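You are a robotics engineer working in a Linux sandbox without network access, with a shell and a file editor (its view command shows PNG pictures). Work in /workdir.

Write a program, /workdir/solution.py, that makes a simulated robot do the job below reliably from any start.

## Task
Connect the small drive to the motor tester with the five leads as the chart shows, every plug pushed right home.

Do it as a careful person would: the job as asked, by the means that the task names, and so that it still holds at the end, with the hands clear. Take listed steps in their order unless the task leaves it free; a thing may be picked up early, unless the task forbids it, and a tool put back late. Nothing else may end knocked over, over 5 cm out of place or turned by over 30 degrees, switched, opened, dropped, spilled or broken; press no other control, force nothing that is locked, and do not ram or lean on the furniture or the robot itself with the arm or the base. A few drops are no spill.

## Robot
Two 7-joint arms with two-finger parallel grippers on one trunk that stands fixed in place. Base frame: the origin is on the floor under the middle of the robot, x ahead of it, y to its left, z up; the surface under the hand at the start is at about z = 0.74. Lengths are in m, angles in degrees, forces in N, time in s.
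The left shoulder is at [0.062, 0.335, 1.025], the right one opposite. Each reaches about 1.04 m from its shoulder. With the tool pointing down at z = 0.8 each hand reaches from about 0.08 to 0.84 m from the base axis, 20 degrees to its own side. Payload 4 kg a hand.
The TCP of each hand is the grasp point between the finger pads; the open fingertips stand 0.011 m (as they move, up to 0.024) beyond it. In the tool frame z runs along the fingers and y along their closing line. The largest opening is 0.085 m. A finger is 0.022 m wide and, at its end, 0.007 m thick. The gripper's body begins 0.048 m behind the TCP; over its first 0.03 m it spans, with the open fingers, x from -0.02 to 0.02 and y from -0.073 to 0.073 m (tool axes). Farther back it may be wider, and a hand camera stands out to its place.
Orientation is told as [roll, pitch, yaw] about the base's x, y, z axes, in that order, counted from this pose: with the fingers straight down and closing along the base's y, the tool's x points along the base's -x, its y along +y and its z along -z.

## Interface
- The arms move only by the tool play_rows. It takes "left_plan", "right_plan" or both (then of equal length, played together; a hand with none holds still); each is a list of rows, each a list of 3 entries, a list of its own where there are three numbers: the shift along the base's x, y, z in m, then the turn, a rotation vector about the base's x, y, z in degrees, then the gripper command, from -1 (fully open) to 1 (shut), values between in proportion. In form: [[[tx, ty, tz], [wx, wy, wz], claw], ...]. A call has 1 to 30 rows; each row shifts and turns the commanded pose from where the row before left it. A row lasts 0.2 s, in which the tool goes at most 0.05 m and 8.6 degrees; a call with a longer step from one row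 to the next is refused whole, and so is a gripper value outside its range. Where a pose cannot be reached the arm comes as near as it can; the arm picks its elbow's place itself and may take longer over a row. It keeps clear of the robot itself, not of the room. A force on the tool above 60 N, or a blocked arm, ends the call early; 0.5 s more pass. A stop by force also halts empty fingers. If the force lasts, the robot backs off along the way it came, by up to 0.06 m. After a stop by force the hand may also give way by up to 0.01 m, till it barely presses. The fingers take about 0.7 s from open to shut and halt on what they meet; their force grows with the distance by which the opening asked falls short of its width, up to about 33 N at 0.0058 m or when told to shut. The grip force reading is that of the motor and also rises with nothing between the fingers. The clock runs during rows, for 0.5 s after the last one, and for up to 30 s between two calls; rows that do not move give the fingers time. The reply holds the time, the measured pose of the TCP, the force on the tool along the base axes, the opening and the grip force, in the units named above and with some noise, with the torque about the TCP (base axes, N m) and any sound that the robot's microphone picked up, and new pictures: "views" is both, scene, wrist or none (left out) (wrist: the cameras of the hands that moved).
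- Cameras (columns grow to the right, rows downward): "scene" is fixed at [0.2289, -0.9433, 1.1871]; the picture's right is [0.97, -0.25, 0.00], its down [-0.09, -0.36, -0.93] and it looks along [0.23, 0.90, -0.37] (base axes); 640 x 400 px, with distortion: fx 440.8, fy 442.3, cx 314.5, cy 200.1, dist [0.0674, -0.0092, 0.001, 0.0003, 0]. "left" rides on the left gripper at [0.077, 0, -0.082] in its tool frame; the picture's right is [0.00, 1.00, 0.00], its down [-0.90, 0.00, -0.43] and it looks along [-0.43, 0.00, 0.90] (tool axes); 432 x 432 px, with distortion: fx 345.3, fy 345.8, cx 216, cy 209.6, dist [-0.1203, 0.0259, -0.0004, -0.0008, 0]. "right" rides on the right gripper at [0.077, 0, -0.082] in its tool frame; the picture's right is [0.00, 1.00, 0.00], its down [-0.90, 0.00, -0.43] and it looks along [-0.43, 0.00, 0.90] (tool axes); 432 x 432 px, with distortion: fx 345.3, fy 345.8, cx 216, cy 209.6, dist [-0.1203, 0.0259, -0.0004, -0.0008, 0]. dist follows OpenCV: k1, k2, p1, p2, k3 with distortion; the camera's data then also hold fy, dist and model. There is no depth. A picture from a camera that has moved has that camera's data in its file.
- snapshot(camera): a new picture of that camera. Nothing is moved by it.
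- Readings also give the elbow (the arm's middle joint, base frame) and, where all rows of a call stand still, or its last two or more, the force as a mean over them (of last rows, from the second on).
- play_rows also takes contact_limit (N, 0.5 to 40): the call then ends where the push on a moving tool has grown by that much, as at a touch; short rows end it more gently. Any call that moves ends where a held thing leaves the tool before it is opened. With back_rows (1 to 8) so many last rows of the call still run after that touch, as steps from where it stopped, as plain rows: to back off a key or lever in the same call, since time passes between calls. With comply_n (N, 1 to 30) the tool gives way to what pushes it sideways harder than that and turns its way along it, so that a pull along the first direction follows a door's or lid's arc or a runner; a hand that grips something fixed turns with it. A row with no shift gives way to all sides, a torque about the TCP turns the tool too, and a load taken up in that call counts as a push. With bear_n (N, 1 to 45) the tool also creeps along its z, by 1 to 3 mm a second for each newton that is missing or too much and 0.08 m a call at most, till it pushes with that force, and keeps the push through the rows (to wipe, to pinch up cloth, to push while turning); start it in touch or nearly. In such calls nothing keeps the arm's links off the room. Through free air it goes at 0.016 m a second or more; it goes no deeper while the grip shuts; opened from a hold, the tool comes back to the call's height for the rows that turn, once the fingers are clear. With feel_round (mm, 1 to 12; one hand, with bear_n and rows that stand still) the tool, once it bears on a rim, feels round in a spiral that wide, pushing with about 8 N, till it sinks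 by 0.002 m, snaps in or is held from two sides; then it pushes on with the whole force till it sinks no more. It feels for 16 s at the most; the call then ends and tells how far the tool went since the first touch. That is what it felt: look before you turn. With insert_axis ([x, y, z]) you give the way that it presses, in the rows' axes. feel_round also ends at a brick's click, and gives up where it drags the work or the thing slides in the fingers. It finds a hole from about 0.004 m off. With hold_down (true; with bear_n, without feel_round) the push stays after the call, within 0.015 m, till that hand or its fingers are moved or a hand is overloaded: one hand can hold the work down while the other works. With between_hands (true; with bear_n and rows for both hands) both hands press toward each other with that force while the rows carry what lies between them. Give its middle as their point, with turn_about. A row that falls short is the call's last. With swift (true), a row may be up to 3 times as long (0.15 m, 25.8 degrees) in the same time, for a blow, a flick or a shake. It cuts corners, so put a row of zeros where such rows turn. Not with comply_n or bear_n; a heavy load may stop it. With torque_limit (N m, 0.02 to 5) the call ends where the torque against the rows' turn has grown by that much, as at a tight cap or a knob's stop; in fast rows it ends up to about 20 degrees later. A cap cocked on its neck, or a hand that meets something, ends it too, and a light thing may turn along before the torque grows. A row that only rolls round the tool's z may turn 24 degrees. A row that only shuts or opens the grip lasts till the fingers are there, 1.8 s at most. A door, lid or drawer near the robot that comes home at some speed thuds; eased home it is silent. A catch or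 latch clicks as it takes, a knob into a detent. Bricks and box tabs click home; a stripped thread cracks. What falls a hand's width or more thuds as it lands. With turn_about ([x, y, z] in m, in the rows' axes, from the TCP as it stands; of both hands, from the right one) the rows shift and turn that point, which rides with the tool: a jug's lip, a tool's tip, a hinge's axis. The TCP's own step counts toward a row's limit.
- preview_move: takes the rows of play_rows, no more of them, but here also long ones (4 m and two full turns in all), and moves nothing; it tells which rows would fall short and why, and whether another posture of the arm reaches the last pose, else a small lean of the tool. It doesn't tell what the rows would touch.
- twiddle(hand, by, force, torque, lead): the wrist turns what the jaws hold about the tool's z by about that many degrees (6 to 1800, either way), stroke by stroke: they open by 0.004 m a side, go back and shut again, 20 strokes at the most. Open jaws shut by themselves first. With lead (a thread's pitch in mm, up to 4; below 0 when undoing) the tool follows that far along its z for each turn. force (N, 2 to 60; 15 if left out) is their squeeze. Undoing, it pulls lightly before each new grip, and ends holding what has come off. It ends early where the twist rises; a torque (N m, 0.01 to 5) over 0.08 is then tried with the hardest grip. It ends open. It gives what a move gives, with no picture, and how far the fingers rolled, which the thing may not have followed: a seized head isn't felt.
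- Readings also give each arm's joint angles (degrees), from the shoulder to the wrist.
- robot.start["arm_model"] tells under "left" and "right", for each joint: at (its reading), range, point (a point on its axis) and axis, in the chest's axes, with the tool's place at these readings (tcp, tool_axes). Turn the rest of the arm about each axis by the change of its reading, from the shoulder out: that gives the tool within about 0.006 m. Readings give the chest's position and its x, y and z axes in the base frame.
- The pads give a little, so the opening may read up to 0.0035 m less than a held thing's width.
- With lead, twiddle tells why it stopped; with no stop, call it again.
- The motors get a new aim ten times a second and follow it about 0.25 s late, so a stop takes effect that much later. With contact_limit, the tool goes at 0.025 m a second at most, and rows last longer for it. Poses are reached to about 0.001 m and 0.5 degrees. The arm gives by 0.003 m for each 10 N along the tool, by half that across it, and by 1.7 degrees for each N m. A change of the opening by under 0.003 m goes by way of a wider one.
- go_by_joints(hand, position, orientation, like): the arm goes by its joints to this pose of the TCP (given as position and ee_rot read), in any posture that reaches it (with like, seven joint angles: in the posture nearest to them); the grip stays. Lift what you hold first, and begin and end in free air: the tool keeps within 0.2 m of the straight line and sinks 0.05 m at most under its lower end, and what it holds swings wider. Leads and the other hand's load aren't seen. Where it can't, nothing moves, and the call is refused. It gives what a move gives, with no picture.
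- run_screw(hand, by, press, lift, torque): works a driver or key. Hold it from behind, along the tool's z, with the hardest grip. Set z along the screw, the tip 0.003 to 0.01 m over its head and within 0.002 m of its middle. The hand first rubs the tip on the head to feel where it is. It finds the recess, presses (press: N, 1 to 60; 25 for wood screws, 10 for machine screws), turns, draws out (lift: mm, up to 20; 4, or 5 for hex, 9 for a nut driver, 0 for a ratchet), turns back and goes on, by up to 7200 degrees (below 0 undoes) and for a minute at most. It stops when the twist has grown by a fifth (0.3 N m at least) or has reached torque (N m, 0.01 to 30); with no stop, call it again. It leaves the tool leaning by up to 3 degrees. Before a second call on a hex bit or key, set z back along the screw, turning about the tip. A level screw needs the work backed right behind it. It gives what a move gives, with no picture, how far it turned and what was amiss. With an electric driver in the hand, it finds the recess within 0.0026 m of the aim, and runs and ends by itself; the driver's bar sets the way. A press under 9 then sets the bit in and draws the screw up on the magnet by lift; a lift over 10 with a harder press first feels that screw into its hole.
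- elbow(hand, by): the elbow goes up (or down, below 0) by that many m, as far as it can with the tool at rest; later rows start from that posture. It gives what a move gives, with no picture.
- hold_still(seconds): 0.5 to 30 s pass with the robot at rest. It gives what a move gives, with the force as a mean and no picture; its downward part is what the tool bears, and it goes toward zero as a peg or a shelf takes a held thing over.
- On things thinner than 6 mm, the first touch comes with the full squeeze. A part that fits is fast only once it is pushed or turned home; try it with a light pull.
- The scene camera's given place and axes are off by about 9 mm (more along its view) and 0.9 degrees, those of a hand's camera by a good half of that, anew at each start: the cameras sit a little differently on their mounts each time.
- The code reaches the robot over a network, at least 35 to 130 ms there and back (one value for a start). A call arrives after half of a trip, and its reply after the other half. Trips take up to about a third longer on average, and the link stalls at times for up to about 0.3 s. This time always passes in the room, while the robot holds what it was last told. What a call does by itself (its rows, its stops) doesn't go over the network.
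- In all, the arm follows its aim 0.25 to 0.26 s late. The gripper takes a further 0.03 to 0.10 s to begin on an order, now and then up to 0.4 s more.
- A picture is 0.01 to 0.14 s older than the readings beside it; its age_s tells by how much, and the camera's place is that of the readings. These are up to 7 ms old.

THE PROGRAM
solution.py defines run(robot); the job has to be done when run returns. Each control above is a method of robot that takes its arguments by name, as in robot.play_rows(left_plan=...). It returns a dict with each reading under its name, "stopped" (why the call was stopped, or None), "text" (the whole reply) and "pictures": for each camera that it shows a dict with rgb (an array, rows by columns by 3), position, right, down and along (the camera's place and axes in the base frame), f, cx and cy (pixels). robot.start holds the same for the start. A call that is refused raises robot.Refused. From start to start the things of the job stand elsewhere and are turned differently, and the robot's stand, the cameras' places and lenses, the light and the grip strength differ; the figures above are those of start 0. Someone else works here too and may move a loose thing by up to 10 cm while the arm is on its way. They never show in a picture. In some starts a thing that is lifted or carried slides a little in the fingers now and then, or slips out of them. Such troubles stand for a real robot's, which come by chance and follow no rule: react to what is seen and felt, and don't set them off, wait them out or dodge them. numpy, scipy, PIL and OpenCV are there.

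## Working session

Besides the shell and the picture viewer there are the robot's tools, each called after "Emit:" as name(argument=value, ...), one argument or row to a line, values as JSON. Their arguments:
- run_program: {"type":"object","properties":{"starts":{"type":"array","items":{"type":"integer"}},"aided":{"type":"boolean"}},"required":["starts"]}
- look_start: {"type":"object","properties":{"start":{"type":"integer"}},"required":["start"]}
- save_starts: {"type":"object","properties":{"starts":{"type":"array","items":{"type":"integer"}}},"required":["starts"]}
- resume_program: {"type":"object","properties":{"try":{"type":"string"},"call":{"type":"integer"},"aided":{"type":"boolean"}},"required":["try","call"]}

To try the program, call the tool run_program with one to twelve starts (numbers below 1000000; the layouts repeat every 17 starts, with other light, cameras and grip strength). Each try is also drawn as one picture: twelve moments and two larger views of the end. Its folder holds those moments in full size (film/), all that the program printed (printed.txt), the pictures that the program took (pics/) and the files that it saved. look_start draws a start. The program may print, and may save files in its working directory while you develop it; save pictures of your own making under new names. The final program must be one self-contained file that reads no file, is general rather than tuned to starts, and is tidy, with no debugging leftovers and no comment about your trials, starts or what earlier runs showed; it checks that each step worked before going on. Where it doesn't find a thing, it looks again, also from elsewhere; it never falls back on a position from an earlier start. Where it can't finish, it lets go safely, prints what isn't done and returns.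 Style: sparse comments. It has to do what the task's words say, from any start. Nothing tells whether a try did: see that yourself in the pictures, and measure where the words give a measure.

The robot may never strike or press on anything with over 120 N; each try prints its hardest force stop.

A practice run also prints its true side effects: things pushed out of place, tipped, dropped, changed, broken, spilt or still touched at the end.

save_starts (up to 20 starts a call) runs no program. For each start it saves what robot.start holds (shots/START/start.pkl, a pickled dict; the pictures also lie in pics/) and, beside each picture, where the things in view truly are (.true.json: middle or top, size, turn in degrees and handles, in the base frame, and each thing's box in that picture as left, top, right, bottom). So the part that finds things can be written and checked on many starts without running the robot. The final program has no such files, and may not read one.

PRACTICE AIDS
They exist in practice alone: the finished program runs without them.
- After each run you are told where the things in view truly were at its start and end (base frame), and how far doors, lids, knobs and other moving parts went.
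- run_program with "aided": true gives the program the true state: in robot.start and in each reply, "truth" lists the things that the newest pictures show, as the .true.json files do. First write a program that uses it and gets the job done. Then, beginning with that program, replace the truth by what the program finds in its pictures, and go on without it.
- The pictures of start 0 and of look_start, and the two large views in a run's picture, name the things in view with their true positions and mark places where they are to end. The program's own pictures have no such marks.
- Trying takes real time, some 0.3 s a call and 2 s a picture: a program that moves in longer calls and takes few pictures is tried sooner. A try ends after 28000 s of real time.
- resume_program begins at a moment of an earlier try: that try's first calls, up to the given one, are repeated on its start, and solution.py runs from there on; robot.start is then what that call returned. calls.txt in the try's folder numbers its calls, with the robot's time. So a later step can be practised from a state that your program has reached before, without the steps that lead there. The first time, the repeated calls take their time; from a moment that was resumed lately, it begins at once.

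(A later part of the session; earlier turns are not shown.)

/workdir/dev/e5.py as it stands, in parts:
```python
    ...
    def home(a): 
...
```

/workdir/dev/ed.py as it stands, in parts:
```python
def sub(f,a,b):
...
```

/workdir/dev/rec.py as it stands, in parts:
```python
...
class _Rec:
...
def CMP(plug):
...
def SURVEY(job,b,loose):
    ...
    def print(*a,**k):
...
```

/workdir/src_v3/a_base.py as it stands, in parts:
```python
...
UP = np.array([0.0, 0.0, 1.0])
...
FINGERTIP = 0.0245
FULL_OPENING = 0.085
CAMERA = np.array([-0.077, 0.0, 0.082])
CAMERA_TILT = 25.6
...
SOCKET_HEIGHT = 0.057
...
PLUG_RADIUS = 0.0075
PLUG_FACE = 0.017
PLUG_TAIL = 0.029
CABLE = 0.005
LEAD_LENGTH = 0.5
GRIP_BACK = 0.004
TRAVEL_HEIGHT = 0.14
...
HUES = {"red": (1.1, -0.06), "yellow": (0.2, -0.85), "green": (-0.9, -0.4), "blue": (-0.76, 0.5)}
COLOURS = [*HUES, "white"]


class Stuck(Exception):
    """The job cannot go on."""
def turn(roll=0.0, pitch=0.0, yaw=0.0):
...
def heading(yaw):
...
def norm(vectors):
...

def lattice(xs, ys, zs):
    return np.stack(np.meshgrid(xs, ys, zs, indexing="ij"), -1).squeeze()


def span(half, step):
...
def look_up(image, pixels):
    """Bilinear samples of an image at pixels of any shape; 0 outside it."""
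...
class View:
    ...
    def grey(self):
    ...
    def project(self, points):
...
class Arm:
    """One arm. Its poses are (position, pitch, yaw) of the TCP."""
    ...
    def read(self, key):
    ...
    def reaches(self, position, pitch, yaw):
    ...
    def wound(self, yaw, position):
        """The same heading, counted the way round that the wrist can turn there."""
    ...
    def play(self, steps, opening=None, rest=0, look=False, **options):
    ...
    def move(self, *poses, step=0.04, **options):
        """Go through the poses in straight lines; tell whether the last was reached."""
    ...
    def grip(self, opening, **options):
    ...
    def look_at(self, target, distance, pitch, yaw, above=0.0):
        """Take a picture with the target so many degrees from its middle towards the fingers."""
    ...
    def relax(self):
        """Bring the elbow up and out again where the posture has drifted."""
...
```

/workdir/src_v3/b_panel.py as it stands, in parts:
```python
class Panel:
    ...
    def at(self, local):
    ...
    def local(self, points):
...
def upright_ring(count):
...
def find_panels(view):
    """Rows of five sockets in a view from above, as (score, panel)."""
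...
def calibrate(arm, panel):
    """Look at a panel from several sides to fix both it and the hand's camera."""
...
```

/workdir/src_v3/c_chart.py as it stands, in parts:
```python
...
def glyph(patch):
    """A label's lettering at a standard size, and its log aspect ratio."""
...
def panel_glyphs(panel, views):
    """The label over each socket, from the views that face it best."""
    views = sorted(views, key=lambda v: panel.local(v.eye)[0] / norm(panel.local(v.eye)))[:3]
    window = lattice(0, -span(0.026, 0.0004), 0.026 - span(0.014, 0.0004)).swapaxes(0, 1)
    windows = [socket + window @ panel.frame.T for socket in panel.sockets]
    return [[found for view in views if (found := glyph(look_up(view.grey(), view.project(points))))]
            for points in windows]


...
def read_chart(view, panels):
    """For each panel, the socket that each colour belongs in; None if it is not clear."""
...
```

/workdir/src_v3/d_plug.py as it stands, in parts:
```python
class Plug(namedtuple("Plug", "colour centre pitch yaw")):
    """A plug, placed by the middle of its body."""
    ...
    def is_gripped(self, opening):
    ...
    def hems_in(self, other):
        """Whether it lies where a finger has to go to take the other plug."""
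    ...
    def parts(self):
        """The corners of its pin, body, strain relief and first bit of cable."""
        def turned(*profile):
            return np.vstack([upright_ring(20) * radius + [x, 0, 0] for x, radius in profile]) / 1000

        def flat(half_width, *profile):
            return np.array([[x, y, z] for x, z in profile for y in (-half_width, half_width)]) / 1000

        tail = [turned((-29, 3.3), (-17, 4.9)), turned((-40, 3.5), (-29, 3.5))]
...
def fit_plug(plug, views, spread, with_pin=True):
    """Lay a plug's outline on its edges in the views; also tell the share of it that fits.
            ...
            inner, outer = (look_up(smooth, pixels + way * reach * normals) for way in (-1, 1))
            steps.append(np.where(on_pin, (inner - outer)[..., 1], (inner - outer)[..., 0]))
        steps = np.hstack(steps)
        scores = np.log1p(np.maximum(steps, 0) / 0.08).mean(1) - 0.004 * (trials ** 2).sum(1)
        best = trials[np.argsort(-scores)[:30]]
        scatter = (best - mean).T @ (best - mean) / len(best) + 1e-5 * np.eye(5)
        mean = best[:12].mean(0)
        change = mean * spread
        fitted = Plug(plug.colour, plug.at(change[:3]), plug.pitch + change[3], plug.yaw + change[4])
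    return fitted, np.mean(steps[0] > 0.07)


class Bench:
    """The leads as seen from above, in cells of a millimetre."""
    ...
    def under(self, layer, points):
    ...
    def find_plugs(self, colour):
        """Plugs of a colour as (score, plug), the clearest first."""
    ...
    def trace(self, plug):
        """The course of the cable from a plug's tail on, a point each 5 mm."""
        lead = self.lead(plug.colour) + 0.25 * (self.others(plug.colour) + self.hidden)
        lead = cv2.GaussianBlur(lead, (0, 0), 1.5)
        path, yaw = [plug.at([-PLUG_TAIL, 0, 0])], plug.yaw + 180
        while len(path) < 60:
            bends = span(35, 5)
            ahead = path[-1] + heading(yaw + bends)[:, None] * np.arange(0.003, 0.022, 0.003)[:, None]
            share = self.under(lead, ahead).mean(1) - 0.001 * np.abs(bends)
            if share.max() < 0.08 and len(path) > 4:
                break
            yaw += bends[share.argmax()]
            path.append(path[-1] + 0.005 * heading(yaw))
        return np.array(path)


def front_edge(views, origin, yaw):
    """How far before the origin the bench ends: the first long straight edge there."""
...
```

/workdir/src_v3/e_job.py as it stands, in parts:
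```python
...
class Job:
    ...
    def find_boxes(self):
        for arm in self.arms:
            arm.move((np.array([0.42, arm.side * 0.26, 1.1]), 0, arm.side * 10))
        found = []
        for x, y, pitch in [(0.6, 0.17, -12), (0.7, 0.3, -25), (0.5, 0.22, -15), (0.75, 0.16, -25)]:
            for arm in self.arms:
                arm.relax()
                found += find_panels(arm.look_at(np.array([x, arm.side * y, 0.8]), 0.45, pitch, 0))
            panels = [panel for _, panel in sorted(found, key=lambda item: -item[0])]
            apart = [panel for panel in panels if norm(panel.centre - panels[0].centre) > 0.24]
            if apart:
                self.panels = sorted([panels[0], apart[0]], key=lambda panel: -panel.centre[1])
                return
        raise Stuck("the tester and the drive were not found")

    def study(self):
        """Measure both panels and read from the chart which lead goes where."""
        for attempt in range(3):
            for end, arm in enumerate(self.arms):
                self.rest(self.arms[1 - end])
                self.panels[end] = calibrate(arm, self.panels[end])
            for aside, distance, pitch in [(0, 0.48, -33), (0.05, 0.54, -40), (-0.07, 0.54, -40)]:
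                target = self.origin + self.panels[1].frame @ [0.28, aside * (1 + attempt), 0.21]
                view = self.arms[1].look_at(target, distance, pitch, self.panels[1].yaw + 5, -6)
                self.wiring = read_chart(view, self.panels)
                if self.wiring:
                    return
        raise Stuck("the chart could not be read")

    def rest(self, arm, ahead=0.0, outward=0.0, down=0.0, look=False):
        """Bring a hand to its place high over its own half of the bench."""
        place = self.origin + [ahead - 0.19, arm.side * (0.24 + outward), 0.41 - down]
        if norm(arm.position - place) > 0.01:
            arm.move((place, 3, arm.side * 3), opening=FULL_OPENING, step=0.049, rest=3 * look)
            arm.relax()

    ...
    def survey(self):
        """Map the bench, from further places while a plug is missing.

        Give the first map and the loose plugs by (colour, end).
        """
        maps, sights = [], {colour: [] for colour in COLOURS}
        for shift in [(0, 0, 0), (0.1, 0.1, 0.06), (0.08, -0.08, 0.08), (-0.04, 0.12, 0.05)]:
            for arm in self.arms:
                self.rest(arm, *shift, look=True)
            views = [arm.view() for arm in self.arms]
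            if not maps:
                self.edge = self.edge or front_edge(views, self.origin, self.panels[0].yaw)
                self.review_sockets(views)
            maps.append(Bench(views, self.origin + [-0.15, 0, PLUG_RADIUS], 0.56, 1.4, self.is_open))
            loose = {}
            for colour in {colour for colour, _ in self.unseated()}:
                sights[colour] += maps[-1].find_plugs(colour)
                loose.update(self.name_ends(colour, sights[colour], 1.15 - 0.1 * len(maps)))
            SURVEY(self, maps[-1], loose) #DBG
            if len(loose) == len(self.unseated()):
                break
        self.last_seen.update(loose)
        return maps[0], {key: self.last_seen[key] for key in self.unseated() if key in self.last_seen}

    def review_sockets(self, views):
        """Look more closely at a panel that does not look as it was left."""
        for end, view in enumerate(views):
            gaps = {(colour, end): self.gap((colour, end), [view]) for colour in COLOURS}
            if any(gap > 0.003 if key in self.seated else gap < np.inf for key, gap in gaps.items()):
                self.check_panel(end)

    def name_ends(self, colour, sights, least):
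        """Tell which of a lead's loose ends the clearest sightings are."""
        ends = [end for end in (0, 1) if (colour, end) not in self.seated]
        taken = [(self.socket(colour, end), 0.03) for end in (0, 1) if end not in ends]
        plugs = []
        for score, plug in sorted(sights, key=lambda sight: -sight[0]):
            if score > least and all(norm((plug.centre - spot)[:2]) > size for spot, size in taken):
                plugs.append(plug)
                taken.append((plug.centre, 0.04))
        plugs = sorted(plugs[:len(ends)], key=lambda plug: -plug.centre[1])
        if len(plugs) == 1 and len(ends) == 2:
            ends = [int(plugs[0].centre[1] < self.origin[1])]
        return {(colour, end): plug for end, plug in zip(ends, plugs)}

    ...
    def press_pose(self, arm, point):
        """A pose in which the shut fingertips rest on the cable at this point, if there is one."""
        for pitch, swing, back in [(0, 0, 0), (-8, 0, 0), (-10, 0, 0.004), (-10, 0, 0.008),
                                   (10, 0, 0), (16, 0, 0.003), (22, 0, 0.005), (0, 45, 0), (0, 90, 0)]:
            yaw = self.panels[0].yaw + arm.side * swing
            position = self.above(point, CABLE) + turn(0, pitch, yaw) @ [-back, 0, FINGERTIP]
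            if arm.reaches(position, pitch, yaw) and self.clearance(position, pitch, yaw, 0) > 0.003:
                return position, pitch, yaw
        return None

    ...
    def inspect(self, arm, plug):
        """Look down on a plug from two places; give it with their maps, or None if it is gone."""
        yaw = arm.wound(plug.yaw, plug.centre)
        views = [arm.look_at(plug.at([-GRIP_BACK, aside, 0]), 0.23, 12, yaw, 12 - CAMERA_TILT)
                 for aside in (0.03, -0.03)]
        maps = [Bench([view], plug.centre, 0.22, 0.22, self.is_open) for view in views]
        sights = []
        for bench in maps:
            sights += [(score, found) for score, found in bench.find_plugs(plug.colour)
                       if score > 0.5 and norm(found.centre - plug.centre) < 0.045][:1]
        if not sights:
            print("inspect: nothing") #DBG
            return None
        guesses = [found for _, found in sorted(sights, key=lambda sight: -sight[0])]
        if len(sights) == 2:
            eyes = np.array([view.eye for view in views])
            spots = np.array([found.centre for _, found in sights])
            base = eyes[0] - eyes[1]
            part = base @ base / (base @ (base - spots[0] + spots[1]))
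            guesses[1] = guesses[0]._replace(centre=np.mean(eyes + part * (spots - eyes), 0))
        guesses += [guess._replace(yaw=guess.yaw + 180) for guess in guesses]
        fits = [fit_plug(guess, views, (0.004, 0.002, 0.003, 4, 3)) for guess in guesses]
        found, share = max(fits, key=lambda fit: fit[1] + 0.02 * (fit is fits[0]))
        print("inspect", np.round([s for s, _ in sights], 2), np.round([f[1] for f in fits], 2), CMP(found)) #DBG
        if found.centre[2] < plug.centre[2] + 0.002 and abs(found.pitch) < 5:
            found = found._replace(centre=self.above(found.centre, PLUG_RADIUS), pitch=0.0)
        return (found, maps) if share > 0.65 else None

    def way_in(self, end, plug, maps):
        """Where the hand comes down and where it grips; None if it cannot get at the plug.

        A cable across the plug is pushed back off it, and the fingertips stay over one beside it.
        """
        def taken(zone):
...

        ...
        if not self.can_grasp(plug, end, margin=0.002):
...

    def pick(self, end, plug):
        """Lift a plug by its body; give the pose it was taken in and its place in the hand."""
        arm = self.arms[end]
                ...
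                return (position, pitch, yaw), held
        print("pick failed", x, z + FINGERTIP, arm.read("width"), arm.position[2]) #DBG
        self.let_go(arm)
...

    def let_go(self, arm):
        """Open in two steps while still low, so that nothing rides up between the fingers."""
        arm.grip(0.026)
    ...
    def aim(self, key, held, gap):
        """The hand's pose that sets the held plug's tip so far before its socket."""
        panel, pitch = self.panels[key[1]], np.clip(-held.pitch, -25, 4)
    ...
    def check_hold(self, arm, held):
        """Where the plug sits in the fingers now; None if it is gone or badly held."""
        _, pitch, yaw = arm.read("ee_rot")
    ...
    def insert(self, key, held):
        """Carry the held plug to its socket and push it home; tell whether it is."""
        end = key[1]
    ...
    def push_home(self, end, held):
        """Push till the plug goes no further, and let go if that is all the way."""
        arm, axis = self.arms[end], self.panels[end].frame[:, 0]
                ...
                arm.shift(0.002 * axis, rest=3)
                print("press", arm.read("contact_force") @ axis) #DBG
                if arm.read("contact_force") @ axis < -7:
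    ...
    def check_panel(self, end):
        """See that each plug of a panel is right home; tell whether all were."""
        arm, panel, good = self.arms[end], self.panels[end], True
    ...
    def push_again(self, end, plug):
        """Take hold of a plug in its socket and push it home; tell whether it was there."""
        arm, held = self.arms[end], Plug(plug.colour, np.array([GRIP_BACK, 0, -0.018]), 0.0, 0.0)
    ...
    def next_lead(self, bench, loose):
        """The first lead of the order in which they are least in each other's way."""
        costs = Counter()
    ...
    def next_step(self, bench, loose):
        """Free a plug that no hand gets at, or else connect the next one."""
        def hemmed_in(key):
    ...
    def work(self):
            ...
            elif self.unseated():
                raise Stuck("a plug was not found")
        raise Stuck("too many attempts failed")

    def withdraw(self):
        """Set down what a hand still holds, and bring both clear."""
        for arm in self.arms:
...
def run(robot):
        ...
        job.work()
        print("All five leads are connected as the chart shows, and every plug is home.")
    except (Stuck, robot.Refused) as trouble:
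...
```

```bash
cd /workdir && cat dev/ed.py && rm src/e_job.py && cat > src/e_place.py <<'EOF'
def hand_outline(opening):
    """Points on the surface of the fingers, the gripper's body and its camera."""
    half = opening / 2
    levels = [-FINGERTIP, 0.0, 0.014, 0.027, 0.048, 0.07, 0.078, 0.12]
    widths = [half + 0.007, half + 0.014, half + 0.016, half + 0.033, 0.058, 0.069, 0.069, 0.06]
    depths = [0.011, 0.011, 0.014, 0.02, 0.02, 0.02, 0.038, 0.038]
    heights = np.arange(-FINGERTIP, 0.12, 0.008)
    sizes = [np.interp(heights, levels, depths), np.interp(heights, levels, widths), heights]
    body = lattice([-1, 1], span(1, 0.5), 1).reshape(-1, 1, 3) * np.transpose(sizes)
    camera = CAMERA + lattice(*[[-0.028, 0.028]] * 3)
    return np.vstack([body.reshape(-1, 3), camera.reshape(-1, 3)])


class Workplace:
    """What is known of the bench, the two boxes and the plugs that sit in them.

    A plug's key is (colour, end). End 0 goes to the left box by the left arm, end 1 to the
    right box by the right arm.
    """

    KEYS = list(itertools.product(COLOURS, (0, 1)))

    def __init__(self, robot):
        self.arms = [Arm(robot, "left"), Arm(robot, "right")]
        self.panels, self.wiring, self.edge = [], None, None
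        self.seated = set()

    @property
    def origin(self):
        """The point of the bench midway between the two panels."""
        return (self.panels[0].centre + self.panels[1].centre) / 2 - SOCKET_HEIGHT * UP

    def above(self, point, height):
        return np.append(point[:2], self.origin[2] + height)

    def unseated(self):
        return [key for key in self.KEYS if key not in self.seated]

    def socket(self, colour, end):
        return self.panels[end].sockets[self.wiring[end][colour]]

    def in_socket(self, key, gap):
        panel = self.panels[key[1]]
        centre = self.socket(*key) - (PLUG_FACE + gap) * panel.frame[:, 0]
        return Plug(key[0], centre, 0.0, panel.yaw)

    def gap(self, key, views):
        """How far a plug is seen to stand out of its socket; infinite if it is not there."""
        for gap, droop in [(0, 0.7), (0.011, 3)]:
            plug, share = fit_plug(self.in_socket(key, gap), views,
                                   (0.004, 0.0007, 0.0007, droop, 1), with_pin=False)
            if share > 0.75:
                return -self.in_socket(key, 0).local(plug.centre)[0]
        return np.inf

    def loop(self, colour):
        """Where a lead will hang once both its plugs are in: about half an ellipse."""
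        axis = self.panels[0].frame[:, 0]
        left, right = (self.socket(colour, end) - (PLUG_FACE + PLUG_TAIL) * axis for end in (0, 1))
        depth = np.sqrt(max(0.192 * LEAD_LENGTH ** 2 - norm(left - right) ** 2 / 4, 0))
        axes = [(left - right) / 2, -depth * axis, UP]
        return (left + right) / 2 + heading(np.arange(0.0, 181, 3)) @ axes

    def is_open(self, points, margin=0.004):
        """Whether the points lie on the free part of the bench."""
        free = self.panels[0].local(points)[..., 0] > margin - self.edge
        for panel in self.panels:
            x, y, _ = np.moveaxis(panel.local(points), -1, 0)
            free &= (x < 0.003 - margin) | ((np.abs(y) > 0.155 + margin) & (x < 0.12))
        return free

    def clearance(self, position, pitch, yaw, opening, seated=None):
        """The gap between a hand and the boxes with the plugs that sit in them."""
        hand, gap = position + hand_outline(opening) @ turn(0, pitch, yaw).T, np.inf
        for end, panel in enumerate(self.panels):
            blocks = [([0, -0.127, -0.1], [0.3, 0.127, 0.047]),
                      ([0, -0.147, -0.1], [0.3, 0.147, -0.043])]
            for colour in COLOURS:
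                if (colour, end) in (self.seated if seated is None else seated):
                    socket = panel.local(self.socket(colour, end))
                    blocks.append((socket - [0.052, 0.009, 0.008], socket + [0, 0.009, 0.008]))
            local, (low, high) = panel.local(hand)[:, None], np.swapaxes(blocks, 0, 1)
            gap = min(gap, norm(local - np.clip(local, low, high)).min())
        return gap

    def grasp_pose(self, plug, lowest=0.0):
        """The hand's pose round a plug, with the fingertips no lower than so far over the bench."""
        pitch = max(plug.pitch - np.clip(plug.pitch, 0, 15), -30)
        frame = turn(0, pitch, plug.yaw)
        tips = plug.at([-GRIP_BACK, 0, 0]) - 0.007 * frame[:, 2]
        tips[2] = max(tips[2], self.origin[2] + lowest + 0.011 * abs(frame[2, 0]))
        return tips + FINGERTIP * frame[:, 2], pitch, plug.yaw

    def can_grasp(self, plug, end, seated=None, margin=0.004):
        position, pitch, yaw = self.grasp_pose(plug)
        inward = position - (margin - 0.004) * heading(0.0)
        return (self.arms[end].reaches(inward, pitch, yaw)
                and self.clearance(position, pitch, yaw, plug.width + 0.006, seated) > margin)

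    def press_pose(self, arm, point):
        """A pose in which the shut fingertips rest on the cable at this point, if there is one."""
        stances = [(0, 0, 0), (-8, 0, 0), (-10, 0, 0.004), (-10, 0, 0.008), (10, 0, 0),
                   (16, 0, 0.003), (22, 0, 0.005), (0, 45, 0), (0, 90, 0)]
        for pitch, swing, back in stances:
            yaw = self.panels[0].yaw + arm.side * swing
            position = self.above(point, CABLE) + turn(0, pitch, yaw) @ [-back, 0, FINGERTIP]
            if arm.reaches(position, pitch, yaw) and self.clearance(position, pitch, yaw, 0) > 0.003:
                return position, pitch, yaw
        return None


class Tow:
    """Plans how to pull a plug into the open, with the shut fingers pressed on its cable."""

    def __init__(self, place, bench, key, loose):
        self.place, self.bench, self.plug, self.end = place, bench, loose[key], key[1]
        self.path = bench.trace(self.plug)
        self.others = bench.others(self.plug.colour)
        self.busy = cv2.GaussianBlur(self.others, (0, 0), 12)
        connected = sum(bench.lead(c) * ({(c, 0), (c, 1)} <= place.seated) for c in COLOURS)
        self.connected = cv2.dilate(connected, np.ones((15, 15)))
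        self.neighbours = [plug.at([x, 0, 0]) for other, plug in loose.items() if other != key
                           for x in span(0.024, 0.012)]
        self.overhung = [place.above(place.socket(*other), PLUG_RADIUS) - [x, 0, 0]
                         for other in place.seated for x in (0.05, 0.08, 0.11)]

    def plan(self, tries):
        """The best pose to press in and the shift from there; more varied after more tries."""
        rng, options = np.random.default_rng(tries), []
        for index in range(3, len(self.path), 2):
            pose = self.place.press_pose(self.place.arms[self.end], self.path[index])
            if pose is None or within(self.path[index], self.neighbours, 0.022):
                continue
            base = self.press_cost(index, pose[2]) + 0.4 * tries * rng.random()
            for way, length in itertools.product(span(180, 15)[1:], (0.04, 0.07, 0.1, 0.13, 0.16)):
                shift = length * heading(way)
                result = self.towed(index, shift)
                if self.is_possible(index, pose, shift, result):
                    cost = base + self.pull_cost(index, shift, result) + 0.2 * tries * rng.random()
                    options.append((cost, pose, shift))
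            if len(options) > 700:
                break
        if options: print("drag", (self.plug.colour, self.end), self.plug.centre, "cost", (b := min(options, key=lambda o: o[0]))[0], *b[1], b[2]) #DBG
        return min(options, key=lambda option: option[0])[1:] if options else None

    def towed(self, index, shift):
        """Where the plug comes to lie when this point of its cable is shifted."""
        chain = np.vstack([self.path[index::-4], self.plug.centre])
        links = norm(np.diff(chain, axis=0))
        for _ in range(8):
            chain[0] += shift / 8
            for i, link in enumerate(links):
                offset = chain[i + 1] - chain[i]
                chain[i + 1] = chain[i] + offset * link / max(link, norm(offset))
        x, y, _ = chain[-1] - chain[-2]
        return self.plug._replace(centre=chain[-1], yaw=np.degrees(np.arctan2(y, x)))

    def is_possible(self, index, pose, shift, result):
        place, (position, pitch, yaw) = self.place, pose
        goal, partner = self.path[index] + shift, (self.plug.colour, 1 - self.end)
        taut = norm(goal - place.socket(*partner)) > LEAD_LENGTH - 0.005 * index
        return (norm(result.centre - self.plug.centre) >= 0.02
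                and not (taut and partner in place.seated)
                and place.is_open(np.array([goal, result.centre]), 0.04).all()
                and place.arms[self.end].reaches(position + shift, pitch, yaw)
                and all(place.clearance(position + part * shift, pitch, yaw, 0) >= 0.003
                        for part in (0.15, 0.4, 0.7, 1)))

    def press_cost(self, index, yaw):
        sole = lattice(span(0.013, 0.001), span(0.009, 0.001), 0) @ turn(yaw=yaw).T
        own, others = (self.bench.under(layer, self.path[index] + sole).mean()
                       for layer in (self.bench.lead(self.plug.colour), self.others))
        return 0.05 * index + 8 * others + 2 * (own < 0.08)

    def pull_cost(self, index, shift, result):
        place, bench = self.place, self.bench
        track = np.linspace(self.path[index], self.path[index] + shift, 30)
        return (norm(shift) * (8 + 150 * bench.under(self.busy, track).mean())
                + 2 * within(track, self.neighbours, 0.025)
                + 3 * within(track, self.overhung, 0.04)
                + 4 * np.maximum.accumulate(bench.under(self.connected, track)).mean()
                + 3 * bench.under(self.busy, result.centre)
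                + 2 * within(result.centre, self.neighbours, 0.035)
                + 5 * (not place.can_grasp(result, self.end, margin=0.014))
                + 0.3 * (not place.can_grasp(result, self.end, place.KEYS, margin=0.01)))


EOF
cat > src/f_job.py <<'EOF'
class Job(Workplace):
    """Looks, connects or frees one plug, and looks again, till all are seen to be home."""

    def __init__(self, robot):
        super().__init__(robot)
        self.last_seen = {}
        self.misses, self.drags, self.pushes = Counter(), Counter(), Counter()

    def work(self):
        self.find_boxes()
        self.study()
        for _ in range(36):
            if not self.unseated():
                if all([self.check_panel(end) for end in (0, 1)]):
                    return
                continue
            bench, loose = self.survey()
            if loose:
                self.next_step(bench, loose)
            elif self.unseated():
                raise Stuck("a plug was not found")
        raise Stuck("too many attempts failed")

    def withdraw(self):
        """Set down what a hand still holds, and bring both clear."""
        if not self.panels:
            return
        for arm in self.arms:
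            if arm.opening == 0 and arm.read("width") > 0.002:
                spot = self.origin + [-0.15, arm.side * 0.2, FINGERTIP + 0.002]
                self.put_down(arm, (spot, 0, arm.yaw))
            self.rise(arm)
            self.rest(arm)

    def rest(self, arm, ahead=0.0, outward=0.0, down=0.0, look=False):
        """Bring a hand to its place high over its own half of the bench."""
        place = self.origin + [ahead - 0.19, arm.side * (0.24 + outward), 0.41 - down]
        if norm(arm.position - place) > 0.01:
            arm.move((place, 3, arm.side * 3), opening=FULL_OPENING, step=0.049, rest=3 * look)
            arm.relax()

    def rise(self, arm):
        height = self.origin[2] + TRAVEL_HEIGHT - arm.position[2]
        if height > 0.005:
            arm.shift(height * UP, 0.025)

    def make_room(self, end, point):
        other = self.arms[1 - end]
        short = 0.3 - other.side * (other.position[1] - point[1])
        if short > 0.02:
            other.shift(np.array([0, other.side * short, 0]), 0.045)

    def find_boxes(self):
        for arm in self.arms:
            arm.move((np.array([0.42, arm.side * 0.26, 1.1]), 0, arm.side * 10))
        found = []
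        for x, y, pitch in [(0.6, 0.17, -12), (0.7, 0.3, -25), (0.5, 0.22, -15), (0.75, 0.16, -25)]:
            for arm in self.arms:
                arm.relax()
                found += find_panels(arm.look_at(np.array([x, arm.side * y, 0.8]), 0.45, pitch, 0))
            panels = [panel for _, panel in sorted(found, key=lambda item: -item[0])]
            apart = [panel for panel in panels if norm(panel.centre - panels[0].centre) > 0.24]
            if apart:
                self.panels = sorted([panels[0], apart[0]], key=lambda panel: -panel.centre[1])
                return
        raise Stuck("the tester and the drive were not found")

    def study(self):
        """Measure both panels and read from the chart which lead goes where."""
        for attempt in range(3):
            for end, arm in enumerate(self.arms):
                self.rest(self.arms[1 - end])
                self.panels[end] = calibrate(arm, self.panels[end])
            for aside, distance, pitch in [(0, 0.48, -33), (0.05, 0.54, -40), (-0.07, 0.54, -40)]:
                target = self.origin + self.panels[1].frame @ [0.28, aside * (1 + attempt), 0.21]
                view = self.arms[1].look_at(target, distance, pitch, self.panels[1].yaw + 5, -6)
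                self.wiring = read_chart(view, self.panels)
                if self.wiring:
                    return
        raise Stuck("the chart could not be read")

    def survey(self):
        """Map the bench, from further places while a plug is missing.

        Give the first map and the loose plugs by their keys.
        """
        maps, sights = [], {colour: [] for colour in COLOURS}
        middle = self.origin + [-0.15, 0, PLUG_RADIUS]
        for shift in [(0, 0, 0), (0.1, 0.1, 0.06), (0.08, -0.08, 0.08), (-0.04, 0.12, 0.05)]:
            for arm in self.arms:
                self.rest(arm, *shift, look=True)
            views = [arm.view() for arm in self.arms]
            if not maps:
                self.edge = self.edge or front_edge(views, self.origin, self.panels[0].yaw)
                self.review_sockets(views)
            maps.append(Bench(views, middle, 0.56, 1.4, self.is_open))
            loose = {}
            for colour in dict(self.unseated()):
                sights[colour] += maps[-1].find_plugs(colour)
                loose.update(self.name_ends(colour, sights[colour], 1.15 - 0.1 * len(maps)))
            SURVEY(self, maps[-1], loose) #DBG
            if len(loose) == len(self.unseated()):
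                break
        self.last_seen.update(loose)
        return maps[0], {k: plug for k, plug in self.last_seen.items() if k not in self.seated}

    def review_sockets(self, views):
        """Look more closely at a panel that does not look as it was left."""
        for end, view in enumerate(views):
            gaps = {(colour, end): self.gap((colour, end), [view]) for colour in COLOURS}
            if any(gap > 0.003 if key in self.seated else gap < np.inf for key, gap in gaps.items()):
                self.check_panel(end)

    def name_ends(self, colour, sights, least):
        """Tell which of a lead's loose ends the clearest sightings are."""
        ends = [end for end in (0, 1) if (colour, end) not in self.seated]
        taken = [(self.socket(colour, end), 0.03) for end in (0, 1) if end not in ends]
        plugs = []
        for score, plug in sorted(sights, key=lambda sight: -sight[0]):
            if score > least and all(norm((plug.centre - spot)[:2]) > size for spot, size in taken):
                plugs.append(plug)
                taken.append((plug.centre, 0.04))
        plugs = sorted(plugs[:len(ends)], key=lambda plug: -plug.centre[1])
        if len(plugs) == 1 and len(ends) == 2:
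            ends = [int(plugs[0].centre[1] < self.origin[1])]
        return {(colour, end): plug for end, plug in zip(ends, plugs)}

    def next_step(self, bench, loose):
        """Free a plug that no hand gets at, or else connect the next one."""
        def hemmed_in(key):
            return any(plug.hems_in(loose[key]) for other, plug in loose.items() if other != key)

        def pull(key):
            partner = loose.get((key[0], 1 - key[1]), loose[key])
            return norm(partner.centre - self.socket(*key))

        ready = {key: plug for key, plug in loose.items() if self.can_grasp(plug, key[1])}
        walled = [key for key in loose if key not in ready and (self.drags[key] < 3 or not ready)]
        if walled:
            key = min(walled, key=lambda key: loose[key].centre[0] + 0.03 * self.drags[key])
        else:
            colour = self.next_lead(bench, ready)
            key = min((key for key in ready if key[0] == colour),
                      key=lambda key: pull(key) + hemmed_in(key) + 0.2 * self.misses[key])
        print("next", key, loose[key].centre, loose[key].yaw) #DBG
        del self.last_seen[key]
        if walled or self.misses[key] >= 3 or (hemmed_in(key) and self.drags[key] % 3 < 2):
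            self.drag(bench, key, loose)
        else:
            self.connect(key, loose[key])

    def next_lead(self, bench, loose):
        """The first lead of the order in which they are least in each other's way."""
        costs = Counter()
        colours = [colour for colour in COLOURS if (colour, 0) in loose or (colour, 1) in loose]
        for colour, (key, plug) in itertools.product(colours, loose.items()):
            if colour != plug.colour:
                now, later = self.hindrance(bench, loose, colour, key)
                trouble = 0.3 * self.misses[key] + 0.5 * max(self.drags[key] - 3, 0)
                begun = (plug.colour, 1 - key[1]) in self.seated
                urgency = 0.5 * begun + 0.2 * (plug.centre - self.origin)[0]
                costs[plug.colour, colour] += now + trouble
                costs[colour, plug.colour] += later + urgency
        order = min(itertools.permutations(colours),
                    key=lambda order: sum(costs[pair] for pair in itertools.combinations(order, 2)))
        print("order", order, round(sum(costs[pair] for pair in itertools.combinations(order, 2)), 2)) #DBG
        return order[0]

    def hindrance(self, bench, loose, colour, key):
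        """How much a lead is in the way of taking another's plug: now, and once connected."""
        plug, lead = loose[key], bench.lead(colour)
        now = 0.3 * (bench.taken(lead, plug.at(plug.FLANKS)) > 0.01)
        now += 2 * (bench.taken(lead, plug.at(plug.TOP)) > 0.05)
        now += 0.7 * (bench.taken(lead, bench.trace(plug)[:40]) > 0)
        now += 5 * any(other.colour == colour and other.hems_in(plug) for other in loose.values())
        gap = norm((self.loop(colour) - plug.centre)[:, :2]).min()
        barred = not self.can_grasp(plug, key[1], {(colour, 0), (colour, 1)})
        return now, 2 * np.exp(-(gap / 0.035) ** 2) + 4 * barred

    def drag(self, bench, key, loose):
        arm, plan = self.arms[key[1]], Tow(self, bench, key, loose).plan(self.drags[key])
        self.drags[key] += 1
        self.misses[key] = 0
        if plan is None:
            return
        (position, pitch, yaw), shift = plan
        self.make_room(key[1], position)
        over = position + turn(0, min(pitch, 0), yaw) @ [0, 0, TRAVEL_HEIGHT - FINGERTIP]
        if arm.move((over, pitch, yaw), opening=0.0):
            arm.move((position + 0.025 * UP, pitch, yaw), step=0.025)
            arm.move((position - 0.004 * UP, pitch, yaw), step=0.003, contact_limit=2.5)
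            down = arm.position[2] < position[2] + 0.008
            if down and not arm.shift(shift, 0.008, bear_n=4, contact_limit=7):
                arm.shift(-0.01 * shift / norm(shift))
        self.rise(arm)

    def connect(self, key, plug):
        taken = self.pick(key[1], plug)
        if taken and self.insert(key, taken[1]):
            self.seated.add(key)
            self.drags.clear()
            return
        self.misses[key] += 1
        if taken:
            self.put_down(self.arms[key[1]], taken[0])

    def inspect(self, arm, plug):
        """Look down on a plug from two places; give it with their maps, or None if it is gone."""
        yaw = arm.wound(plug.yaw, plug.centre)
        views = [arm.look_at(plug.at([-GRIP_BACK, aside, 0]), 0.23, 12, yaw, 12 - CAMERA_TILT)
                 for aside in (0.03, -0.03)]
        maps = [Bench([view], plug.centre, 0.22, 0.22, self.is_open) for view in views]
        sights = []
        for bench in maps:
            sights += [(score, found) for score, found in bench.find_plugs(plug.colour)
                       if score > 0.5 and norm(found.centre - plug.centre) < 0.045][:1]
        if not sights:
            print("inspect: nothing") #DBG
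            return None
        guesses = [found for _, found in sorted(sights, key=lambda sight: -sight[0])]
        if len(sights) == 2:
            eyes = np.array([view.eye for view in views])
            spots = np.array([found.centre for _, found in sights])
            base = eyes[0] - eyes[1]
            part = base @ base / (base @ (base - spots[0] + spots[1]))
            guesses[1] = guesses[0]._replace(centre=np.mean(eyes + part * (spots - eyes), 0))
        guesses += [guess._replace(yaw=guess.yaw + 180) for guess in guesses]
        fits = [fit_plug(guess, views, (0.004, 0.002, 0.003, 4, 3)) for guess in guesses]
        found, share = max(fits, key=lambda fit: fit[1] + 0.02 * (fit is fits[0]))
        print("inspect", np.round([s for s, _ in sights], 2), np.round([f[1] for f in fits], 2), CMP(found)) #DBG
        if found.centre[2] < plug.centre[2] + 0.002 and abs(found.pitch) < 5:
            found = found._replace(centre=self.above(found.centre, PLUG_RADIUS), pitch=0.0)
        return (found, maps) if share > 0.65 else None

    def way_in(self, end, plug, maps):
        """Where the hand comes down and where it grips; None if it cannot get at the plug.

        A cable across the plug is pushed back off it, and the fingertips stay over one beside it.
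        """
        def taken(zone):
            return min(bench.taken(bench.others(plug.colour), plug.at(zone)) for bench in maps)

        pose = self.grasp_pose(plug, CABLE if taken(plug.FLANKS) > 0.01 else 0.001)
        print("way_in", taken(plug.FLANKS), taken(plug.TOP)) #DBG
        if not self.can_grasp(plug, end, margin=0.002):
            return None
        if taken(plug.TOP) < 0.05:
            return pose[0], pose
        for ahead in np.outer(np.arange(0.015, 0.07, 0.01), [1, 0, 0]):
            shift = turn(yaw=plug.yaw) @ ahead
            if (taken(plug.JAWS + ahead) < 0.02
                    and self.can_grasp(plug._replace(centre=plug.centre + shift), end)):
                print("ahead", ahead[0]) #DBG
                return pose[0] + shift, pose
        return None

    def pick(self, end, plug):
        """Lift a plug by its body; give the pose it was taken in and its place in the hand."""
        arm = self.arms[end]
        self.make_room(end, plug.centre)
        seen = self.inspect(arm, plug)
        if seen is None:
            return None
        plug, way = seen[0], self.way_in(end, *seen)
        if way is None:
            self.misses[plug.colour, end] += 2
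            return None
        landing, (position, pitch, yaw) = way
        yaw = arm.wound(yaw, position)
        if not arm.move((self.above(landing, TRAVEL_HEIGHT), pitch, yaw),
                        opening=plug.width + 0.006, rest=3):
            return None
        arm.move((landing + 0.03 * UP, pitch, yaw), step=0.03)
        arm.move((landing + 0.018 * UP, pitch, yaw), contact_limit=5)
        arm.move((landing, pitch, yaw), (position, pitch, yaw), step=0.004, contact_limit=5)
        if 0.0007 < (high := arm.position[2] - position[2]) < 0.004:
            arm.shift(-high * UP)
        held = Plug(plug.colour, (plug.centre - arm.position) @ arm.frame * [1, 0, 1],
                    plug.pitch - pitch, 0.0)
        x, _, z = held.at([-GRIP_BACK, 0, 0])
        if abs(x) > 0.006 or z < 0.0008 - FINGERTIP:
            self.misses[plug.colour, end] += 1
        elif plug.is_gripped(arm.grip(0.0)):
            self.rise(arm)
            if plug.is_gripped(arm.read("width")):
                return (position, pitch, yaw), held
        print("pick failed", x, z + FINGERTIP, arm.read("width"), arm.position[2]) #DBG
        self.let_go(arm)
        return None

    def let_go(self, arm):
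        """Open in two steps while still low, so that nothing rides up between the fingers."""
        arm.grip(0.026)
        arm.shift(0.025 * UP)
        arm.grip(0.06)
        self.rise(arm)

    def put_down(self, arm, pose):
        position, pitch, yaw = pose
        self.rise(arm)
        if arm.read("width") > 0.002:
            arm.move((self.above(position, TRAVEL_HEIGHT), pitch, yaw),
                     (position + 0.04 * UP, pitch, yaw), step=0.025)
            arm.move(pose, contact_limit=3)
            self.let_go(arm)

    def aim(self, key, held, gap):
        """The hand's pose that sets the held plug's tip so far before its socket."""
        panel, pitch = self.panels[key[1]], np.clip(-held.pitch, -25, 4)
        tip = turn(0, pitch, panel.yaw) @ held.at([PLUG_FACE + held.pin, 0, 0])
        return self.socket(*key) - gap * panel.frame[:, 0] - tip, pitch, panel.yaw

    def depth(self, end, held):
        arm = self.arms[end]
        tip = arm.position + arm.frame @ held.at([PLUG_FACE + held.pin, 0, 0])
        return self.panels[end].local(tip)[0]

    def check_hold(self, arm, held):
        """Where the plug sits in the fingers now; None if it is gone or badly held."""
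        _, pitch, yaw = arm.read("ee_rot")
        centre, view = arm.position + arm.frame @ held.centre, arm.view()
        expected = Plug(held.colour, centre, pitch + held.pitch, yaw)
        seen, share = fit_plug(expected, [view], (0.004, 0.0004, 0.003, 5, 0.7))
        print("hold", share, "was", held.centre, held.pitch, CMP(expected), "now", CMP(seen)) #DBG
        ends = lattice([-PLUG_FACE, PLUG_FACE + held.pin], 0, 0)
        slid = np.abs(view.project(seen.at(ends)) - view.project(expected.at(ends)))[:, 1].max()
        print("slid px", round(slid, 1)) #DBG
        if slid < 8:
            seen = seen._replace(centre=(seen.centre + expected.centre) / 2,
                                 pitch=(seen.pitch + expected.pitch) / 2)
        held = Plug(held.colour, (seen.centre - arm.position) @ arm.frame, seen.pitch - pitch, 0.0)
        usable = -8 < held.pitch < 27 and held.centre[0] > -0.002
        return held if usable and share > 0.55 and held.is_gripped(arm.read("width")) else None

    def insert(self, key, held):
        """Carry the held plug to its socket and push it home; tell whether it is."""
        end = key[1]
        arm, axis = self.arms[end], self.panels[end].frame[:, 0]
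        pose = self.aim(key, held, 0.022)
        if not arm.move((self.above(pose[0], TRAVEL_HEIGHT), *pose[1:]), pose, step=0.025):
            return False
        for attempt in range(3):
            arm.move(self.aim(key, held, 0.008), contact_limit=4, rest=3, look=True)
            held = self.check_hold(arm, held)
            if held is None:
                break
            arm.move(self.aim(key, held, 0.004), contact_limit=4)
            arm.move(self.aim(key, held, -0.008), step=0.003, contact_limit=6)
            print("depth", self.depth(end, held)) #DBG
            if self.depth(end, held) < 0.004:
                arm.play([], rest=2, bear_n=10, feel_round=4 + 2 * attempt,
                         insert_axis=axis.tolist())
                print("depth", self.depth(end, held)) #DBG
            if self.depth(end, held) > 0.004 and self.push_home(end, held):
                return True
            for _ in range(3):
                if self.depth(end, held) > -0.004:
                    arm.shift(-axis * (self.depth(end, held) + 0.01), 0.005)
        arm.shift(-0.02 * axis, 0.01)
        return False

    def push_home(self, end, held):
        """Push till the plug goes no further, and let go if that is all the way."""
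        arm, axis = self.arms[end], self.panels[end].frame[:, 0]
        for force in (22, 23):
            arm.shift(axis * (held.pin - self.depth(end, held) + 0.02), 0.003, contact_limit=force)
            snapped = "snap" in arm.reply["text"]
            for _ in range(3):
                arm.shift(0.002 * axis, rest=3)
                print("press", arm.read("contact_force") @ axis) #DBG
                if arm.read("contact_force") @ axis < -7:
                    break
            short = held.pin - self.depth(end, held)
            print("short", short) #DBG
            if short < (0.0035 if snapped else 0.0015):
                arm.grip(held.width + 0.009)
                arm.shift(0.02 * UP - 0.003 * axis, 0.01)
                self.rise(arm)
                return True
        return False

    def check_panel(self, end):
        """See that each plug of a panel is right home; tell whether all were."""
        arm, panel, good = self.arms[end], self.panels[end], True
        self.rest(self.arms[1 - end])
        views = [arm.look_at(panel.at([-0.02, aside, 0]), 0.25, 0, panel.yaw, -6)
                 for aside in (0.02, -0.02)]
        for key in itertools.product(COLOURS, [end]):
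            gap = self.gap(key, views)
            print("check", key, gap) #DBG
            if gap < 0.001 + 0.0005 * self.pushes[key]:
                self.seated.add(key)
            elif gap < np.inf or key in self.seated:
                good = False
                self.seated.discard(key)
                self.pushes[key] = min(self.pushes[key] + 1, 2)
                if self.push_again(end, self.in_socket(key, gap if gap < np.inf else 0)):
                    self.seated.add(key)
        self.rest(arm)
        return good

    def push_again(self, end, plug):
        """Take hold of a plug in its socket and push it home; tell whether it was there."""
        arm, held = self.arms[end], Plug(plug.colour, np.array([GRIP_BACK, 0, -0.018]), 0.0, 0.0)
        position, opening = plug.centre - turn(yaw=plug.yaw) @ held.centre, plug.width + 0.009
        arm.move((self.above(position, TRAVEL_HEIGHT), 0, plug.yaw), opening=opening, rest=2)
        there = arm.move((position, 0, plug.yaw), contact_limit=5) and plug.is_gripped(arm.grip(0))
        if not (there and self.push_home(end, held)):
            arm.grip(opening)
            self.rise(arm)
        return there


def run(robot):
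    job = Job(robot)
    try:
        job.work()
        print("All five leads are connected as the chart shows, and every plug is home.")
    except (Stuck, robot.Refused) as trouble:
        left = ", ".join(f"{colour} at the {BOXES[end]}" for colour, end in job.unseated())
        print(f"Not finished: {trouble}. Not plugged in: {left or 'none, but not all seen home'}.")
    finally:
        job.withdraw()
EOF
sed -i 's#src/e_job.py#src/f_job.py#' dev/ed.py
python3 - <<'EOF'
exec(open('dev/ed.py').read())
E='src/e_place.py'; J='src/f_job.py'
sub(A,'''def lattice(xs, ys, zs):''','''def within(points, others, distance):
    offsets = np.reshape(points, (-1, 1, 3)) - np.reshape(others, (-1, 3))
    return np.any(norm(offsets) < distance)


def lattice(xs, ys, zs):''')
sub(A,'''COLOURS = [*HUES, "white"]
''','''COLOURS = [*HUES, "white"]
BOXES = ["tester", "drive"]
''')
sub(C,'''    windows = [socket + window @ panel.frame.T for socket in panel.sockets]
    return [[found for view in views if (found := glyph(look_up(view.grey(), view.project(points))))]
            for points in windows]
''','''    labels = [socket + window @ panel.frame.T for socket in panel.sockets]
    patches = [[look_up(view.grey(), view.project(label)) for view in views] for label in labels]
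    return [list(filter(None, map(glyph, each))) for each in patches]
''')
sub(D,'''        def turned(*profile):
            return np.vstack([upright_ring(20) * radius + [x, 0, 0] for x, radius in profile]) / 1000

        def flat(half_width, *profile):
            return np.array([[x, y, z] for x, z in profile for y in (-half_width, half_width)]) / 1000
''','''        def turned(*profile_mm):
            return np.vstack([upright_ring(20) * r + [x, 0, 0] for x, r in profile_mm]) / 1000

        def flat(half_mm, *profile_mm):
            return np.array([[x, y, z] for x, z in profile_mm for y in (-half_mm, half_mm)]) / 1000
''')
sub(D,'''        fitted = Plug(plug.colour, plug.at(change[:3]), plug.pitch + change[3], plug.yaw + change[4])
''','''        fitted = Plug(plug.colour, plug.at(change[:3]), *(change[3:] + [plug.pitch, plug.yaw]))
''')
sub(D,'''        while len(path) < 60:
            bends = span(35, 5)
            ahead = path[-1] + heading(yaw + bends)[:, None] * np.arange(0.003, 0.022, 0.003)[:, None]
''','''        bends, probe = span(35, 5), np.arange(0.003, 0.022, 0.003)[:, None]
        while len(path) < 60:
            ahead = path[-1] + heading(yaw + bends)[:, None] * probe
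''')
sub(E,'''            position = self.above(point, CABLE) + turn(0, pitch, yaw) @ [-back, 0, FINGERTIP]
            if arm.reaches(position, pitch, yaw) and self.clearance(position, pitch, yaw, 0) > 0.003:
                return position, pitch, yaw
''','''            lever = turn(0, pitch, yaw) @ [-back, 0, FINGERTIP]
            pose = self.above(point, CABLE) + lever, pitch, yaw
            if arm.reaches(*pose) and self.clearance(*pose, 0) > 0.003:
                return pose
''')
sub(J,'''            if any(gap > 0.003 if key in self.seated else gap < np.inf for key, gap in gaps.items()):
''','''            if any(gap > 0.003 if k in self.seated else gap < np.inf for k, gap in gaps.items()):
''')
EOF
awk 'length>100 && !/#DBG/ {print FILENAME": "FNR": "length}' src/*.py; sh dev/build.sh; cat dev/prep.py | head -30
```

```text
def sub(f,a,b):
    s=open(f).read(); assert s.count(a)==1,(f,a,s.count(a)); open(f,'w').write(s.replace(a,b))
def between(f,a,b,new):
    s=open(f).read(); i=s.index(a); j=s.index(b,i) if b else len(s); open(f,'w').write(s[:i]+new+s[j:])
A,B,C,D,J=['/workdir/src/'+n+'.py' for n in ('a_base','b_panel','c_chart','d_plug','e_job')]
1313 solution.py
import sys; sys.path.insert(0,'/workdir/dev')
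from lib import *
import os
SRC=''.join(open(f).read() for f in sorted(glob.glob('/workdir/src/*.py')))
open('/tmp/all_src.py','w').write(SRC)
exec(compile(SRC,'/tmp/all_src.py','exec'))
PX=[.56,.56,.61,.66,.51,.61,.61,.66,.66,.61,.61,.61,.56,.61,.56,.66,.61]
MY=[-.1,0,-.1,-.1,.05,-.1,.05,-.1,0,-.15,0,-.05,-.05,0,0,-.1,0]
def recal(run,log):
    k=int(run.split('start')[1])%17; out={}
    for h,s in (('left',1),('right',-1)):
        pics=[r['pictures'][h] for n,_,r in log[1:28] if r and n=='play_rows' and h in (r.get('pictures') or {}) and r[h+'_position'][2]<0.99 and r[h+'_width']>0.08][:6]
        panel=Panel(np.array([PX[k],MY[k]+s*.15,.797]),0); mount=np.zeros(6); S=[]
        for p in pics:
            v=View(p,mount); seen={i:q for i in range(5) if (q:=measure_socket(v,panel,i)) is not None}
            if len(seen)>2: S.append((p,seen)); panel,mount,err=adjust(panel,mount,S)
        out[h]=(panel,mount,[View(p,mount) for p,_ in S])
    return out
def true_plugs(r):
    out=[]
    for t in r.get('truth') or []:
        if t['name'].endswith('plug'): out.append(t)
    return out
def compare(plug,T):
    T=[t for t in T if t['name'].startswith(plug.colour)]
    if not T: return 'no truth'
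    c=plug.at([0.0005 if plug.colour=='white' else 0.003,0,0])
    t=min(T,key=lambda t:norm(np.array(t['centre'])-c))
    return f"err {((c-t['centre'])@plug.frame*1000).round(1)} dyaw {(plug.yaw-t['yaw'])%180-90:.1f} yaw {plug.yaw:.0f} pitch {plug.pitch:.1f} tilt {t.get('tilt')}"
PAL=np.array([[255,0,0],[255,220,0],[0,200,0],[40,90,255],[255,255,255]])
```

```bash
cd /workdir && sed -i "s/A,B,C,D,J=/A,B,C,D,E,J=/; s/'e_job'/'e_place','f_job'/" dev/ed.py && python3 dev/t_all.py runs/012_start46 runs/012_start43
```

```text
012_start46 True [0.95 0.32]
012_start43 True [0.92 0.42] 0.314 [1.49 1.47 1.5  1.45 1.44] false 0.0
```

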